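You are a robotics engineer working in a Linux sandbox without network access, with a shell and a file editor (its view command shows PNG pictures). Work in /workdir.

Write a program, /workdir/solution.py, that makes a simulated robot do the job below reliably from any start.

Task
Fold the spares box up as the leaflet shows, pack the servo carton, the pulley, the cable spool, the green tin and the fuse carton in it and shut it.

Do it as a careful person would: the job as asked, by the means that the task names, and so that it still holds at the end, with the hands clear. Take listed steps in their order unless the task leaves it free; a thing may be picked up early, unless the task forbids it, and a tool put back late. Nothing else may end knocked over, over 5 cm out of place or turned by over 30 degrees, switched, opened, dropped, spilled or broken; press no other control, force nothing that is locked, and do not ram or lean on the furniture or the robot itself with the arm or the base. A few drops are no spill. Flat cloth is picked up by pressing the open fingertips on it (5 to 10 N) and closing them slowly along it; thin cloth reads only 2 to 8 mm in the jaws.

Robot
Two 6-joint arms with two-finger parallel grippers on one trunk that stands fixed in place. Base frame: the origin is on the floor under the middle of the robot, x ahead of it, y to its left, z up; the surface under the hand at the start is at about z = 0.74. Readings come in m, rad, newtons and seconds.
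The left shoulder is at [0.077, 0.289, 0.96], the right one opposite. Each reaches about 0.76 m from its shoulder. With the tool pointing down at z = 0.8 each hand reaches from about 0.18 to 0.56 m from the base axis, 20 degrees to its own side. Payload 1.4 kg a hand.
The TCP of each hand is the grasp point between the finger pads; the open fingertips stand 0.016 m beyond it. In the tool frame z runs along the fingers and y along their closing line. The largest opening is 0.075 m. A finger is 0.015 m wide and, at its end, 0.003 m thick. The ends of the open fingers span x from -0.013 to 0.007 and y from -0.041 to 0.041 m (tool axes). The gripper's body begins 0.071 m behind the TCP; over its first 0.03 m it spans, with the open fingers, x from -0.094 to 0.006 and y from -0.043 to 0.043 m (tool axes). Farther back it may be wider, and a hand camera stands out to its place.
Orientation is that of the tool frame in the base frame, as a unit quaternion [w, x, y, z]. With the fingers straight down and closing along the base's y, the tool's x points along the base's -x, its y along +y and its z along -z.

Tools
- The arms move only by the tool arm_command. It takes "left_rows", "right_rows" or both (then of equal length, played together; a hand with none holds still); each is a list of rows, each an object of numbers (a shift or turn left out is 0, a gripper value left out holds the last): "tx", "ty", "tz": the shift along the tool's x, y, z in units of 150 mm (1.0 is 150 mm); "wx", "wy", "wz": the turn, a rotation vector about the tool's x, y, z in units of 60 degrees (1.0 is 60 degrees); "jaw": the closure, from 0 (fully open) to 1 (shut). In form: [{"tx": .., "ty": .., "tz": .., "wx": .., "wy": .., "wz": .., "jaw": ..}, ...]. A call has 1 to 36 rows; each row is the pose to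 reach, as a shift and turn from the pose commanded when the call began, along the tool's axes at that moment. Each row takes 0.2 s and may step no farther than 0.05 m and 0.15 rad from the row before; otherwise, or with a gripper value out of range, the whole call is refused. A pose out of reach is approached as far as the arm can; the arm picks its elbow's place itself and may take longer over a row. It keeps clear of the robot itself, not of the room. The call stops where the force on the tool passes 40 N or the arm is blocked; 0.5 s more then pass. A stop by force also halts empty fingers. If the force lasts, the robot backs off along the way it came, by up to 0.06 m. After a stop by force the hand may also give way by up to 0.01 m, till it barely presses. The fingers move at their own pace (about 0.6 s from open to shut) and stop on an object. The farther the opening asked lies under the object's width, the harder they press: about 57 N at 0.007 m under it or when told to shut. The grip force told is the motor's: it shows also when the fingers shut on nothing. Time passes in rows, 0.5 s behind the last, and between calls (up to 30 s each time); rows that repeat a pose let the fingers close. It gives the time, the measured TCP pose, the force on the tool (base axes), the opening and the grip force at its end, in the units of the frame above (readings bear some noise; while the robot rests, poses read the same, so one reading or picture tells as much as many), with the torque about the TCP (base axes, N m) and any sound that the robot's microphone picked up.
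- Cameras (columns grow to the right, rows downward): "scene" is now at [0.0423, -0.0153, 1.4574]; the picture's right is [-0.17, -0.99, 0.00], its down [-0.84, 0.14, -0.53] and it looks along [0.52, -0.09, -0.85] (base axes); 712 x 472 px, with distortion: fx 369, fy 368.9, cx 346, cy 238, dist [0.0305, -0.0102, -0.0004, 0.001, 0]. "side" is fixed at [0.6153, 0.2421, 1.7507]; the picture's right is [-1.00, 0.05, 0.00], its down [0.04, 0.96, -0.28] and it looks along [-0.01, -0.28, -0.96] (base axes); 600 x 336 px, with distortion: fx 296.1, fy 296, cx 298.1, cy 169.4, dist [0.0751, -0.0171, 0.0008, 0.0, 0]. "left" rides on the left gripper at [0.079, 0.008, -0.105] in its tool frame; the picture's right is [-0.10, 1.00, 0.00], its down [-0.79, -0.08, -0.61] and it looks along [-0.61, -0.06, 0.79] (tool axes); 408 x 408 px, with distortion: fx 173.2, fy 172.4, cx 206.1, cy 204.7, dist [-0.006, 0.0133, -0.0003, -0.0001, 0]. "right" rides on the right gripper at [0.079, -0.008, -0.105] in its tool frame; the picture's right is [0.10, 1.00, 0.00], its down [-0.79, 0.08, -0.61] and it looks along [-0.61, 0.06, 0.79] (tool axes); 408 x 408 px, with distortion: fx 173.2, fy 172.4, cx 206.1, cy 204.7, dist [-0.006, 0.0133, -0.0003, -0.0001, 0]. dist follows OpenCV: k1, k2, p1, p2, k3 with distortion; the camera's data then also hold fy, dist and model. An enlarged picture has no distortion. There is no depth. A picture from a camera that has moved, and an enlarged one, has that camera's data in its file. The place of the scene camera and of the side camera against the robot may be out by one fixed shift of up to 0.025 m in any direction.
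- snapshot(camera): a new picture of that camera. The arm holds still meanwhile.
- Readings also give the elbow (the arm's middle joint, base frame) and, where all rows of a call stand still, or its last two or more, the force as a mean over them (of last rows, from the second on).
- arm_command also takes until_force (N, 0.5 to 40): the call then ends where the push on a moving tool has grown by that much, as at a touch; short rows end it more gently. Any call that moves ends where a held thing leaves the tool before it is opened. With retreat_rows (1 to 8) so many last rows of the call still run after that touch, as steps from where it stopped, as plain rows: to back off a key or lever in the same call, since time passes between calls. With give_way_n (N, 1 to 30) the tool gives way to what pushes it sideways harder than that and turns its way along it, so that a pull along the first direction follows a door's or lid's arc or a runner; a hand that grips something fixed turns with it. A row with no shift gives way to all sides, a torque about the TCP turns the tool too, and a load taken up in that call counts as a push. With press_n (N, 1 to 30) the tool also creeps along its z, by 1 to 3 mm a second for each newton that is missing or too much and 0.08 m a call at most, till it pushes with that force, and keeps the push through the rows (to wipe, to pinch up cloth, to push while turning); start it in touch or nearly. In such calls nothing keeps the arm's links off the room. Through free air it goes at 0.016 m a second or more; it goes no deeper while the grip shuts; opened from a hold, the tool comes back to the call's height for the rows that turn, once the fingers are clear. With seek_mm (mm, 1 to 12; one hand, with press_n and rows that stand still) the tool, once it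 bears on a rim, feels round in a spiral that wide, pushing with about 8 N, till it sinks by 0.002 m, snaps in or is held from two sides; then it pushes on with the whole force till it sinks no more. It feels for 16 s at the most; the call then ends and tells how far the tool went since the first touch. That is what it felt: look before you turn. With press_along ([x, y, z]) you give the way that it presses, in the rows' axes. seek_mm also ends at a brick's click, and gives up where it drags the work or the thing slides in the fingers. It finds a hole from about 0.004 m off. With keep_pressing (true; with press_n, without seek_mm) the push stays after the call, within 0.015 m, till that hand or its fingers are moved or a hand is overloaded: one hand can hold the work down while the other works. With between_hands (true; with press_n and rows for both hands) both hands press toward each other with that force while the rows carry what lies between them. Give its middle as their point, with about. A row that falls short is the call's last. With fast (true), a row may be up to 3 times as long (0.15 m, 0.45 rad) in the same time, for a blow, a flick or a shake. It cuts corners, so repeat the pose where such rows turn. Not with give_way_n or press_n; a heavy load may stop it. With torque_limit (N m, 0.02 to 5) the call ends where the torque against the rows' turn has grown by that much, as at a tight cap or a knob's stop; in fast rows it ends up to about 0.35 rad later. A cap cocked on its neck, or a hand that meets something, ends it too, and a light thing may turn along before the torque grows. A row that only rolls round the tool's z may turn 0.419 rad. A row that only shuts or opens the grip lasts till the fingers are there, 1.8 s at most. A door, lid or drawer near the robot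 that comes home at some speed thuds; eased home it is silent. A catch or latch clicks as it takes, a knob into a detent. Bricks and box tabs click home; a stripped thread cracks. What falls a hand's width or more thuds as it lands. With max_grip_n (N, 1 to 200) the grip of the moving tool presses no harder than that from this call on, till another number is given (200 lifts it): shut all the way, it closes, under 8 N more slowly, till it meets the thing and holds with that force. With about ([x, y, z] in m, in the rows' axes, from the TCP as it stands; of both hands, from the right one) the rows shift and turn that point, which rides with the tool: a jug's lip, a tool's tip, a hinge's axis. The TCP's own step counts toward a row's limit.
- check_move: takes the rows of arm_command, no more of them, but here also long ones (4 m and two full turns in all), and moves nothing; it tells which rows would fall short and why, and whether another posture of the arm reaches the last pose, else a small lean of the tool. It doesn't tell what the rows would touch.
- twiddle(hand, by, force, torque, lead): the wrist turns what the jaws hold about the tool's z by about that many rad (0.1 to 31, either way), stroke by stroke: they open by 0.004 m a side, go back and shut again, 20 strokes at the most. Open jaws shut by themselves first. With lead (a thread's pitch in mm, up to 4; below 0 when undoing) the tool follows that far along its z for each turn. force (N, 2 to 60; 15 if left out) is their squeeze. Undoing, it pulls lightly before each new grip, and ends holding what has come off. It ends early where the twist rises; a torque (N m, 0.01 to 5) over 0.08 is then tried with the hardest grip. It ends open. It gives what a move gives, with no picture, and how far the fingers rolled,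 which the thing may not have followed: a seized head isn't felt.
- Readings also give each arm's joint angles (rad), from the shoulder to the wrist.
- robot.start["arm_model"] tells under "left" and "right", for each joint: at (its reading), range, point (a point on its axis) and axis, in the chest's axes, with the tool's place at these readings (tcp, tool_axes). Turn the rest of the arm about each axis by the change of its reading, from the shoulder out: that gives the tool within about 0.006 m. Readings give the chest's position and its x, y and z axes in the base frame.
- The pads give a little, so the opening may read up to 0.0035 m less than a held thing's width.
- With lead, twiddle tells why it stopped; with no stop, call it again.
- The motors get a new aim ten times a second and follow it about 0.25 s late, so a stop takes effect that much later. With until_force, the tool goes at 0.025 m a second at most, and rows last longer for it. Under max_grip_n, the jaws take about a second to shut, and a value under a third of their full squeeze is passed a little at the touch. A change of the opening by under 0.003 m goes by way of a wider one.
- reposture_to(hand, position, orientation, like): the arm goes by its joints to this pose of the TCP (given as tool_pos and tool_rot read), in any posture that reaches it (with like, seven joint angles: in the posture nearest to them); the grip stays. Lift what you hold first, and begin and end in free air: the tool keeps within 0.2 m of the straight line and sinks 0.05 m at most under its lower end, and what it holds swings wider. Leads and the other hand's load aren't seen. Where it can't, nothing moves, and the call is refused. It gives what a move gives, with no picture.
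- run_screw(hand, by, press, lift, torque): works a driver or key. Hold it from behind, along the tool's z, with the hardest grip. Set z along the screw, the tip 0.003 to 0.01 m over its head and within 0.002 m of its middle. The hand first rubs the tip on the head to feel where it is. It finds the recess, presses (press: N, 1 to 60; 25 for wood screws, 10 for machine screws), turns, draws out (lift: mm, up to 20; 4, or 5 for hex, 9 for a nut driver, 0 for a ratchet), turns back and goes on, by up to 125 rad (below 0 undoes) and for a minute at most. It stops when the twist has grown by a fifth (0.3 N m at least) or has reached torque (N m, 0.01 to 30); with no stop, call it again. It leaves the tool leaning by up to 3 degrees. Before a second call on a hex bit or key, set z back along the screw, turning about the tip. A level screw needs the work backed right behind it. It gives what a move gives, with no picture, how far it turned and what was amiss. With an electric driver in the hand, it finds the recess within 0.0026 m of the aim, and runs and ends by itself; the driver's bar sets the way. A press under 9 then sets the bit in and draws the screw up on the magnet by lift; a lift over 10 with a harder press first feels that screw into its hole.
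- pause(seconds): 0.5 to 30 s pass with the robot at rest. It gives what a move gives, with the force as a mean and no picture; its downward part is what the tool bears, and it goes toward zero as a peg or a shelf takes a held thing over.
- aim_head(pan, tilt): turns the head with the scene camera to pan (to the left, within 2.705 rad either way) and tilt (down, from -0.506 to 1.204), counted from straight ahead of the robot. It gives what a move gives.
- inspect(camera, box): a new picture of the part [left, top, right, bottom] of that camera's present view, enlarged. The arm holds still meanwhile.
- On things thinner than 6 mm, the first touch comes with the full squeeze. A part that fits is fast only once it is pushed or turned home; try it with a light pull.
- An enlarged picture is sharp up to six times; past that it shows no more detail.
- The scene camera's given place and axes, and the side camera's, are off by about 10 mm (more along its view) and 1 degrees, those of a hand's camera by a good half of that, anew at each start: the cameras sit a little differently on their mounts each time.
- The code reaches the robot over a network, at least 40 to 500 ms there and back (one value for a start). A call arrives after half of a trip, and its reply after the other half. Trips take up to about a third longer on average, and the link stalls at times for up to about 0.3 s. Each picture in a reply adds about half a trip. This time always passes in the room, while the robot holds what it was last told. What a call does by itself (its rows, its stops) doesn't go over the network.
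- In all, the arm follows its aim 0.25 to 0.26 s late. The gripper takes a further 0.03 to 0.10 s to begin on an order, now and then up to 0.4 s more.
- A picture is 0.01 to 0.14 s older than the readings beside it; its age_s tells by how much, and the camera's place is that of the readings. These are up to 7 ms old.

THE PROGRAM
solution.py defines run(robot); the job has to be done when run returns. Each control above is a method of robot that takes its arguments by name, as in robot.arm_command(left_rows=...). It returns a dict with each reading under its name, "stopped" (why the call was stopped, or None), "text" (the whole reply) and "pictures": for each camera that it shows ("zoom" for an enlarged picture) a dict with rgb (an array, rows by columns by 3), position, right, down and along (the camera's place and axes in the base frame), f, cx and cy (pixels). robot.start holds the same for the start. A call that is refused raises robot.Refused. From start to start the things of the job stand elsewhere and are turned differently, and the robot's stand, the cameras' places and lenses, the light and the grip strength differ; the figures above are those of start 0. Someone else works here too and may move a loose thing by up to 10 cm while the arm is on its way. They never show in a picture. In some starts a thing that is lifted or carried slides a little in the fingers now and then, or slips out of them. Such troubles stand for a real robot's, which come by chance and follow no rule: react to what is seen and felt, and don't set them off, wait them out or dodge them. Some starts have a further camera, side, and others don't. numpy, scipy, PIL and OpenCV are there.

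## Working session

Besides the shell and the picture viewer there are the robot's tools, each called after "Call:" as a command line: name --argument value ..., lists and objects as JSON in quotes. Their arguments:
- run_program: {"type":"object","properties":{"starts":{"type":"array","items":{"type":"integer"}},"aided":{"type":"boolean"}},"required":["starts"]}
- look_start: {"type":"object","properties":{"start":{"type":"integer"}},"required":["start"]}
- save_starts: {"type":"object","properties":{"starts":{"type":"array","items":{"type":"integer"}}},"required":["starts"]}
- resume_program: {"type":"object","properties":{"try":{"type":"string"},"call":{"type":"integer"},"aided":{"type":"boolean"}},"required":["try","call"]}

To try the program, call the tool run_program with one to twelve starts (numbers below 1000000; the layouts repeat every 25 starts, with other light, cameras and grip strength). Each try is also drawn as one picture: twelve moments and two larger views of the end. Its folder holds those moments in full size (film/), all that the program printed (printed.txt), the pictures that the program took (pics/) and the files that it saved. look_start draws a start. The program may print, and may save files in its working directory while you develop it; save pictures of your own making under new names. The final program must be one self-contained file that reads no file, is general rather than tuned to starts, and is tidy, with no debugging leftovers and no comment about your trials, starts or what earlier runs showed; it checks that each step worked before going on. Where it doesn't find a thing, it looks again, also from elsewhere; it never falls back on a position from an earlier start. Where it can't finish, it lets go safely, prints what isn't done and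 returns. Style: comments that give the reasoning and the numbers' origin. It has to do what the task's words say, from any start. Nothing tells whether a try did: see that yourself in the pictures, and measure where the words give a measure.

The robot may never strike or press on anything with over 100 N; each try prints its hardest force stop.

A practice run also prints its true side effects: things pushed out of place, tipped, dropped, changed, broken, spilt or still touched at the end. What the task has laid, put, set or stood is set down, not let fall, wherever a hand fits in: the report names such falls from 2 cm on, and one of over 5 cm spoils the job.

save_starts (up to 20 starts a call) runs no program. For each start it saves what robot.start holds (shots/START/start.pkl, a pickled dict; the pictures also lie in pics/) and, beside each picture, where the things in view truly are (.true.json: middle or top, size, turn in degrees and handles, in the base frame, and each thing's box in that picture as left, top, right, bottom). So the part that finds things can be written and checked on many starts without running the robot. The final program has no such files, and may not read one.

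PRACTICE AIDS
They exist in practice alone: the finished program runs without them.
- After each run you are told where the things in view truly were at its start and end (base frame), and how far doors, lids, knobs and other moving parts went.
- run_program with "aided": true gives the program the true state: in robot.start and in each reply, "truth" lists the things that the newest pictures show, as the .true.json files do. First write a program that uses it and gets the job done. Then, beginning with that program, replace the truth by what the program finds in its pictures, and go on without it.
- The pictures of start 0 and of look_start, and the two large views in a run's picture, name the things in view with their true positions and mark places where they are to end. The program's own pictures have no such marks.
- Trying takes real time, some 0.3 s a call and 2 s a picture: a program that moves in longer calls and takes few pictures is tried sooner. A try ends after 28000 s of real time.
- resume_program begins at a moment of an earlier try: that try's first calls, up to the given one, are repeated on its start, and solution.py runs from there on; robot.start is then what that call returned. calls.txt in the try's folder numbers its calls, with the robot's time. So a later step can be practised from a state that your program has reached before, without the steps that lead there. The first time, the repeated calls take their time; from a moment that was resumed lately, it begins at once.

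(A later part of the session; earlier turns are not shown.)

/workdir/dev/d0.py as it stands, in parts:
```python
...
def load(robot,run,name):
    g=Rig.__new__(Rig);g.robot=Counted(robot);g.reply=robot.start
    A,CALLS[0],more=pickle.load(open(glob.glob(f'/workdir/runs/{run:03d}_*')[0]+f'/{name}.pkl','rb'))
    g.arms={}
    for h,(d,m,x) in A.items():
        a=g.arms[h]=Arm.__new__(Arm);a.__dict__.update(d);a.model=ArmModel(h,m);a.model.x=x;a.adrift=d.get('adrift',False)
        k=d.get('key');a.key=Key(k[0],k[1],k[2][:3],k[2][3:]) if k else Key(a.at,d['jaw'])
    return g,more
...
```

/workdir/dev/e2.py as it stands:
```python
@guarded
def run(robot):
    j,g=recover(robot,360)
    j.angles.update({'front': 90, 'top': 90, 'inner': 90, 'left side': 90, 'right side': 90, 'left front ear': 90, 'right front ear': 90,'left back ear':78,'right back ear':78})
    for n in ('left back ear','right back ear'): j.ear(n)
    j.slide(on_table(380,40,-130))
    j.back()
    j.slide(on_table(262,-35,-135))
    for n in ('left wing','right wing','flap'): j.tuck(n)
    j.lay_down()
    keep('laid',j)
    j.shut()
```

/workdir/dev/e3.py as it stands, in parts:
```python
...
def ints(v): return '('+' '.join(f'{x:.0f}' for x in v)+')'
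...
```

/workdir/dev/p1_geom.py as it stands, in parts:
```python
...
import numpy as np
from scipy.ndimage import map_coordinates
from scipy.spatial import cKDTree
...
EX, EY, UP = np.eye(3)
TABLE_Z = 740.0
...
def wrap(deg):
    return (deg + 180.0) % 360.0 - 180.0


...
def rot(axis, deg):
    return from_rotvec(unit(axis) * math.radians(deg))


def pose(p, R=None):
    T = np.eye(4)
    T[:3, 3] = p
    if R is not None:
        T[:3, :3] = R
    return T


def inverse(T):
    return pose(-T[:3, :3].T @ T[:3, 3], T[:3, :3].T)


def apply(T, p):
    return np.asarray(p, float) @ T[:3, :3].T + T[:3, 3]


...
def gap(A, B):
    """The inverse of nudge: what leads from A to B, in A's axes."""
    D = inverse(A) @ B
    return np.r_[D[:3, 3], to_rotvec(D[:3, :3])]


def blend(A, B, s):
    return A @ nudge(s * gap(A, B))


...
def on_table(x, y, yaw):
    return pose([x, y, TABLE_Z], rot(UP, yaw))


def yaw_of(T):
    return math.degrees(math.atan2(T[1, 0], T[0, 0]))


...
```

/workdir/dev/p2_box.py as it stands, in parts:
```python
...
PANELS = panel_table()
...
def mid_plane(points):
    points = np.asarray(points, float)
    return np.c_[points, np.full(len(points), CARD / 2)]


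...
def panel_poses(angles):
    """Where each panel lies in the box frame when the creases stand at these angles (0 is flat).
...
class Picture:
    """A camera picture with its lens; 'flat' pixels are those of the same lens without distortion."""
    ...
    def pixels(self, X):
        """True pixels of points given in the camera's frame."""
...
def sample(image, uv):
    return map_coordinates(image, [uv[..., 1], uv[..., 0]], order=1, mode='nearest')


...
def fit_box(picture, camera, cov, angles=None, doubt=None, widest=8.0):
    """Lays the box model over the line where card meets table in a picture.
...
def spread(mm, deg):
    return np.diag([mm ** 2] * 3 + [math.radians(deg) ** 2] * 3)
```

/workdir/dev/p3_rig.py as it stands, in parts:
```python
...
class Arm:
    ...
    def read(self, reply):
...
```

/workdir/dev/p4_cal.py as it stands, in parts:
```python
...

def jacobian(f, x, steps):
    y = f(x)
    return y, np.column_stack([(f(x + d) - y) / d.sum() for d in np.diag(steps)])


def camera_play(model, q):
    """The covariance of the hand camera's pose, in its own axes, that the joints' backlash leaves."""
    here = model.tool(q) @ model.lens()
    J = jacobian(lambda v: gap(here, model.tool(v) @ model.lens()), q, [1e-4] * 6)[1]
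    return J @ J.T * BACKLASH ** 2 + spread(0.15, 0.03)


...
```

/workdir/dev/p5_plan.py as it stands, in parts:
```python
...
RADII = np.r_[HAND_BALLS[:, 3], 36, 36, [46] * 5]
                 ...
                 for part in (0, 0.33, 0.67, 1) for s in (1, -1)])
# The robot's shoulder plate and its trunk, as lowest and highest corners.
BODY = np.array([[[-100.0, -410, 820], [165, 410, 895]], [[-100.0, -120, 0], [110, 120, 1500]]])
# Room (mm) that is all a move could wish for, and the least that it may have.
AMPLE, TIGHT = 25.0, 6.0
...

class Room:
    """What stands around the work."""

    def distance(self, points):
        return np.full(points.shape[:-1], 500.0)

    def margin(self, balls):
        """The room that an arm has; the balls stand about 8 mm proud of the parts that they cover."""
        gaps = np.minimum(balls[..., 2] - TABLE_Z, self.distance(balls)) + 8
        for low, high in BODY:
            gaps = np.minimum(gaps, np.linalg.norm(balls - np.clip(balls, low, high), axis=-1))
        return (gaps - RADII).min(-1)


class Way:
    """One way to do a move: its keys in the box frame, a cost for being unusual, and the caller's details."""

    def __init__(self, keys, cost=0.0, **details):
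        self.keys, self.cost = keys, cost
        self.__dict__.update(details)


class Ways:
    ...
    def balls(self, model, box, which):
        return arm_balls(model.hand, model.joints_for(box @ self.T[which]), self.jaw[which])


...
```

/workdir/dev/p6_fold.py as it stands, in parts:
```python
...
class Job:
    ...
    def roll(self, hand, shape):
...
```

View /workdir/dev/a.png

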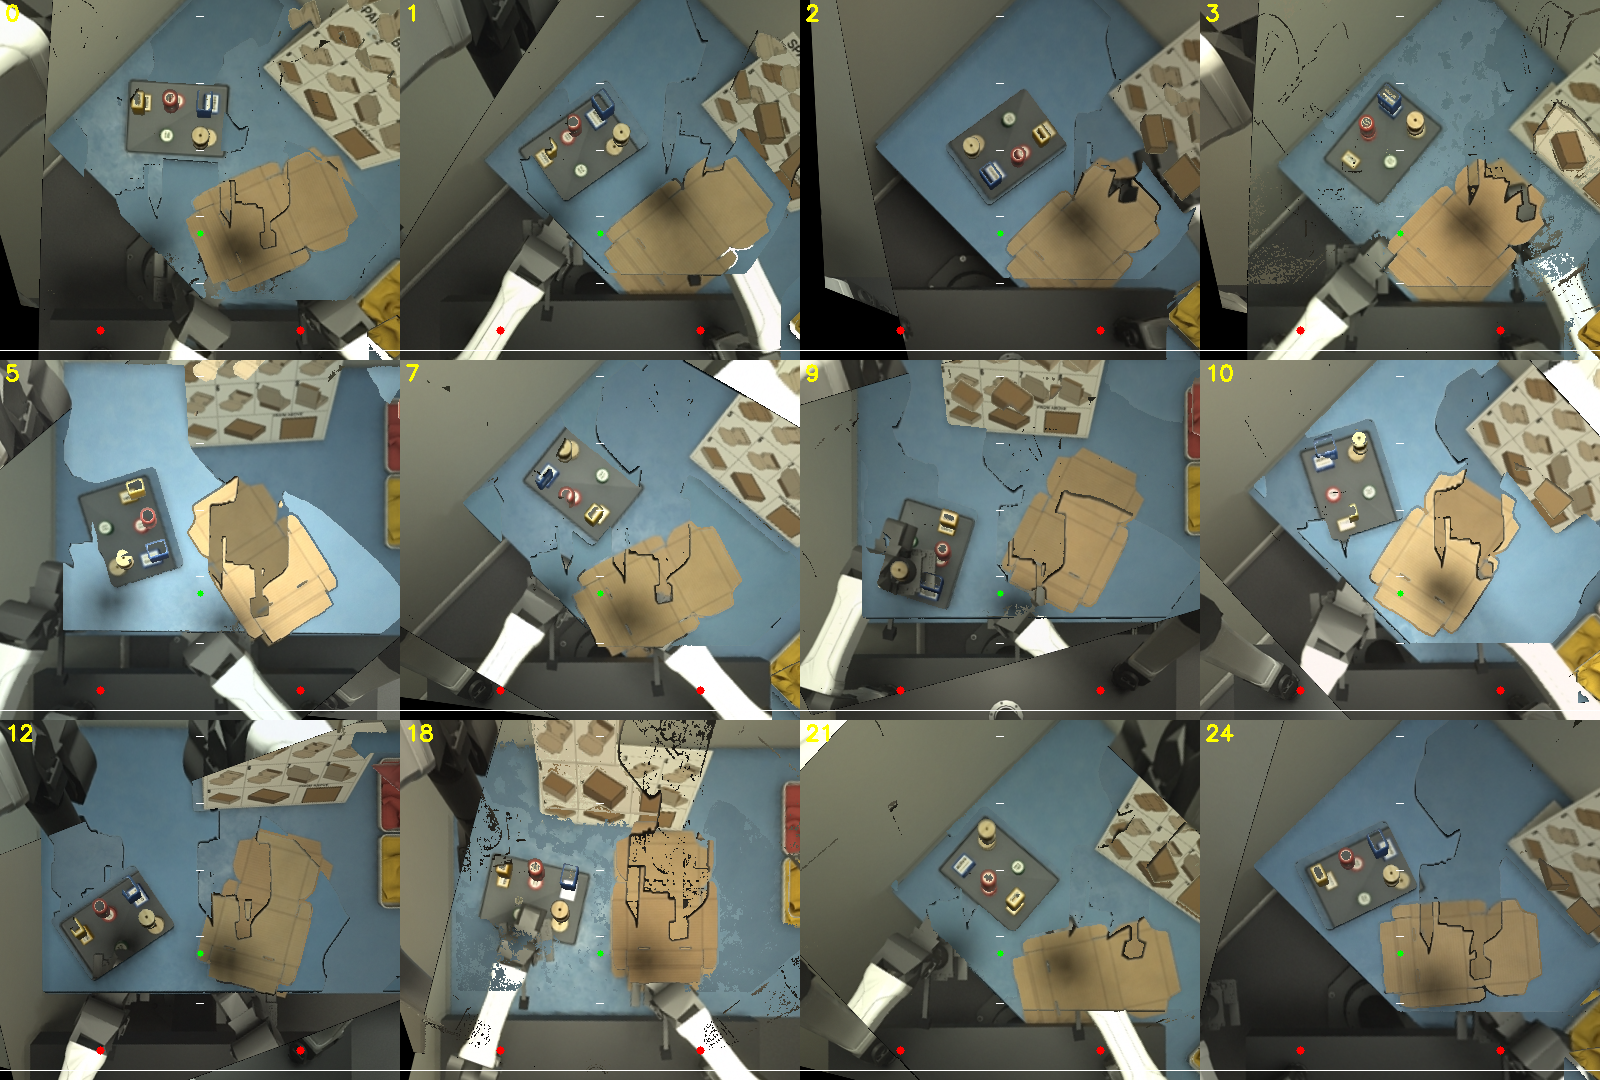

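```bash
cd /workdir/dev
python3 - <<'EOF'
s=open('p5_plan.py').read()
a=s.index('class Room:');b=s.index('class Way:')
s=s[:a]+s[b:]
s=s.replace('''class Way:
''','''#ROOM
class Way:
''',1)
open('p5_plan.py','w').write(s.replace('#ROOM\n',''))
EOF
cat > p4_room.py <<'EOF'

# ---------------------------------------------------------------- the room
# Maps of the table top have 5 mm cells, with x down the rows and y along the columns.

CELL, MAP_CORNER = 5.0, np.array([-100.0, -800.0])
CELLS = MAP_CORNER + CELL * np.stack(np.mgrid[:240, :320], -1)
TRAY = np.array([220.0, 300.0])
# The robot's shoulder plate and its trunk, as lowest and highest corners.
BODY = np.array([[[-100.0, -410, 820], [165, 410, 895]], [[-100.0, -120, 0], [110, 120, 1500]]])


def at_height(xy, z=TABLE_Z):
    return np.concatenate([xy, np.full(np.shape(xy)[:-1] + (1,), z)], -1)


def on_map(values, points):
    return sample(values, ((points[..., :2] - MAP_CORNER) / CELL)[..., ::-1])


def from_above(picture, camera, image, xy=CELLS, z=TABLE_Z):
    """An image of this picture's size, redrawn for places on a level plane; 0 where they are out of view."""
    X = apply(inverse(camera), at_height(xy, z))
    uv = np.where(X[..., 2:] > 1, picture.pixels(X), -9).astype('f4')
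    return cv2.remap(image, uv[..., 0], uv[..., 1], cv2.INTER_LINEAR)


def onto_plane(picture, camera, flat, z=TABLE_Z):
    """Where the rays through flat pixels meet a level plane; rays that miss it end far away."""
    rays = np.c_[(flat - picture.centre) / picture.f, np.ones(len(flat))] @ camera[:3, :3].T
    return camera[:3, 3] + rays * ((z - camera[2, 3]) / np.minimum(rays[:, 2:], -1e-3))


def shadow(camera, box, angles):
    """The map of what the box covers as seen from a camera."""
    mask, poses = np.zeros(CELLS.shape[:2], np.uint8), panel_poses(angles)
    for name, panel in PANELS.items():
        rays = apply(box @ poses[name], mid_plane(panel[3])) - camera[:3, 3]
        xy = camera[:2, 3] + rays[:, :2] * (TABLE_Z - camera[2, 3]) / rays[:, 2:]
        cv2.fillPoly(mask, [np.round((xy - MAP_CORNER)[:, ::-1] / CELL * 8).astype(np.int32)], 1, shift=3)
    return mask


def grown(mask, mm):
    return distance_transform_edt(mask == 0) * CELL <= mm


def best_match(evidence, shapes, middle, reach):
    """Slides each shape (a map around 'middle') over the evidence, which is to be high inside it and low
    in a 15 mm rim. Returns the best shape's number, its shift and its score (1 is perfect)."""
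    best = None
    for k, shape in enumerate(shapes):
        rim = grown(shape, 15) & (shape == 0)
        kernel = shape / shape.sum() * 0.6 - rim / rim.sum() * 0.4
        scores = np.fft.irfft2(np.fft.rfft2(evidence) * np.conj(np.fft.rfft2(kernel)))
        scores = np.roll(scores, np.round((middle - MAP_CORNER) / CELL).astype(int), (0, 1))
        scores[np.linalg.norm(CELLS - middle, axis=-1) > reach] = -1
        if best is None or scores.max() > best[2]:
            best = k, CELLS.reshape(-1, 2)[scores.argmax()] - np.round(middle / CELL) * CELL, float(scores.max())
    return best


def level_play(camera, mm, deg):
    """The covariance of a camera's pose in the box frame when the box may have slid and turned so far."""
    slide = jacobian(lambda v: gap(camera, pose([*v[:2], 0], rot(UP, v[2])) @ camera), np.zeros(3), [0.01] * 3)[1]
    return slide @ np.diag([mm ** 2, mm ** 2, deg ** 2]) @ slide.T


def search_box(picture, camera, angles, near=None):
    """The box's rough pose in a picture: anywhere, or within 160 mm and 45 degrees of where it was."""
    warmth = picture.warmth()
    if warmth is None:
        return None
    warmth = from_above(picture, camera, warmth)
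    evidence = np.clip(1 - 2 * np.abs(warmth - 1), 0, 1) - np.clip(-1.5 * warmth, 0, 1)
    middle, yaws = (np.array([450.0, 0]), np.arange(-180, 180, 4)) if near is None else (near[:2, 3], yaw_of(near) + np.arange(-45, 46, 3))
    k, shift, score = best_match(evidence, [shadow(camera, on_table(*middle, yaw), angles) for yaw in yaws], middle, 450 if near is None else 160)
    return on_table(*(middle + shift), yaws[k]) if score > 0.3 else None


class Room:
    """What stands around the work, from scene pictures (picture, camera) with the arms in different places.

    Whatever isn't blue table or box in any of them is an obstacle. The tray with its load is low. Other
    things are taken to rise steeply from their outline, as the leaning leaflet does, and beyond the
    table's far left edges there may be a wall.
    """

    def __init__(self, views, box, angles):
        free = shadow(views[0][1], box, angles) > 0
        near_box = grown(free, 10)
        for picture, camera in views:
            warmth = picture.warmth()
            if warmth is not None:
                free |= from_above(picture, camera, warmth) < -0.5
        blue = free & ~near_box
        labels = cv2.connectedComponents(cv2.morphologyEx((free | near_box).astype('u1'), cv2.MORPH_OPEN, np.ones((3, 3))))[1]
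        free = labels == np.bincount(labels[near_box]).argmax()
        free = cv2.morphologyEx(free.astype('u1'), cv2.MORPH_CLOSE, np.ones((3, 3))) > 0
        hull = cv2.convexHull(np.argwhere(free & blue)[:, ::-1].astype(np.int32))
        table = cv2.fillConvexPoly(np.zeros(free.shape, 'u1'), hull, 1) > 0
        self.support = (distance_transform_edt(table) - distance_transform_edt(~table)) * CELL
        beyond = np.any([on_map(self.support, CELLS * part) > 10 for part in np.arange(0.2, 1, 0.02)], axis=0) & ~table
        blocked = ~free & (table | beyond) & (CELLS[..., 0] > 215)

        middle, yaws = np.array([500.0, 0]), np.arange(0, 180, 3)
        shapes = [(np.abs((CELLS - middle) @ rot(UP, yaw)[:2, :2]) < TRAY / 2).all(-1) for yaw in yaws]
        k, shift, score = best_match((blocked & table) - 1.0 * free, shapes, middle, 700)
        self.tray = on_table(*(middle + shift), yaws[k]) if score > 0.6 else None
        if self.tray is not None:
            tray = (np.abs(apply(inverse(self.tray), at_height(CELLS))[..., :2]) - TRAY / 2).max(-1)
            blocked &= tray > 25
        self.height = np.where(blocked, 60 + 2.5 * CELL * distance_transform_edt(blocked), -1.0)
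        self.height[beyond & (CELLS[..., 1] > 0)] = 1000
        if self.tray is not None:
            self.height[tray < 3] = 30
        layers = np.arange(0, 600, 10.0)
        self.field = distance_transform_edt(layers > self.height[..., None], (CELL, CELL, 10.0)).astype('f4') - CELL / 2

    def distance(self, points):
        """How far points are from the things on the table and from the robot's own body."""
        index = (points - [*MAP_CORNER, TABLE_Z]) / [CELL, CELL, 10.0]
        gaps = map_coordinates(self.field, np.moveaxis(index, -1, 0), order=1, mode='nearest')
        for low, high in BODY:
            gaps = np.minimum(gaps, np.linalg.norm(points - np.clip(points, low, high), axis=-1) - 8)
        return gaps

    def margin(self, balls):
        """The room that an arm has; the balls stand about 8 mm proud of the parts that they cover."""
        return (np.minimum(balls[..., 2] - TABLE_Z, self.distance(balls)) + 8 - RADII).min(-1)
EOF
python3 - <<'EOF'
import re
s=open('/workdir/dev/p5_plan.py').read()
a=s.index("# The robot's shoulder plate");b=s.index('# Room (mm) that')
s=s[:a]+s[b:]
open('/workdir/dev/p5_plan.py','w').write(s)
s=open('/workdir/dev/p1_geom.py').read()
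s=s.replace("import map_coordinates","import distance_transform_edt, map_coordinates")
c=open('/workdir/dev/p4_cal.py').read()
a=c.index('def jacobian');b=c.index('def camera_play')
s=s.replace("def blend(",c[a:b]+"def blend(")
open('/workdir/dev/p4_cal.py','w').write(c[:a]+c[b:])
open('/workdir/dev/p1_geom.py','w').write(s)
EOF
cat > mk.sh <<'EOF'
#!/bin/sh
cd /workdir/dev; cat p1_geom.py p2_box.py p3_rig.py p4_room.py p5_plan.py p4_cal.py p6_fold.py d0.py "$@" > ../solution.py; python3 -m py_compile ../solution.py
EOF
./mk.sh e3.py e2.py
cat > t12.py <<'EOF'
exec(open('/workdir/solution.py').read())
import json,time
for s in range(25):
    d=pickle.load(open(f'/workdir/shots/{s}/start.pkl','rb'));p=Picture(d['pictures']['scene'])
    T={t['name']:t for t in json.load(open(f'/workdir/shots/{s}/pics/000_scene.true.json'))}
    t0=time.time();B=search_box(p,p.told,{});b=T.get('spares box')
    if B is None or b is None: print(s,B,b);continue
    cam=inverse(B)@p.told;fit=fit_box(p,cam,level_play(cam,10,4)+spread(10,1),widest=7)
    print(s,ints(B[:2,3]-np.array(b['centre'][:2])*1000),round(wrap(yaw_of(B)-b['yaw'])),fit.count,round(fit.share,2),end=' | ')
print(time.time()-t0)
EOF
python3 t12.py
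```

```text
Traceback (most recent call last):
  File "/workdir/dev/t12.py", line 5, in <module>
    T={t['name']:t for t in json.load(open(f'/workdir/shots/{s}/pics/000_scene.true.json'))}
       ~^^^^^^^^
TypeError: string indices must be integers, not 'str'
```

```bash
cd /workdir; ls dev; wc -l dev/p*.py
```

```text
a.png
b.png
cal1.py
cal2.py
cal3.py
cal4.pkl
cal4.py
cal5.py
d0.py
dbg.py
e1.py
e2.py
e3.py
exp1.py
exp2.py
geo.py
kin.py
lg.sh
lib.py
lib_old.py
m0.png
m18.png
m9.png
mk.sh
mm.py
mont.py
o1
o2
old
p1_geom.py
p2_box.py
p3_rig.py
p4_cal.py
p4_room.py
p5_plan.py
p6_fold.py
rect.png
rect.py
s3.py
s5.py
sim2.py
sim4.py
summ.py
t1.py
t10.py
t11.py
t12.py
t2.py
t3.py
t4.py
t5.py
t6.py
t7.py
t8.py
t9.py
t_ik.py
top.py
vis0.py
  229 dev/p1_geom.py
  260 dev/p2_box.py
  190 dev/p3_rig.py
  140 dev/p4_cal.py
  129 dev/p4_room.py
  178 dev/p5_plan.py
  547 dev/p6_fold.py
 1673 total
```

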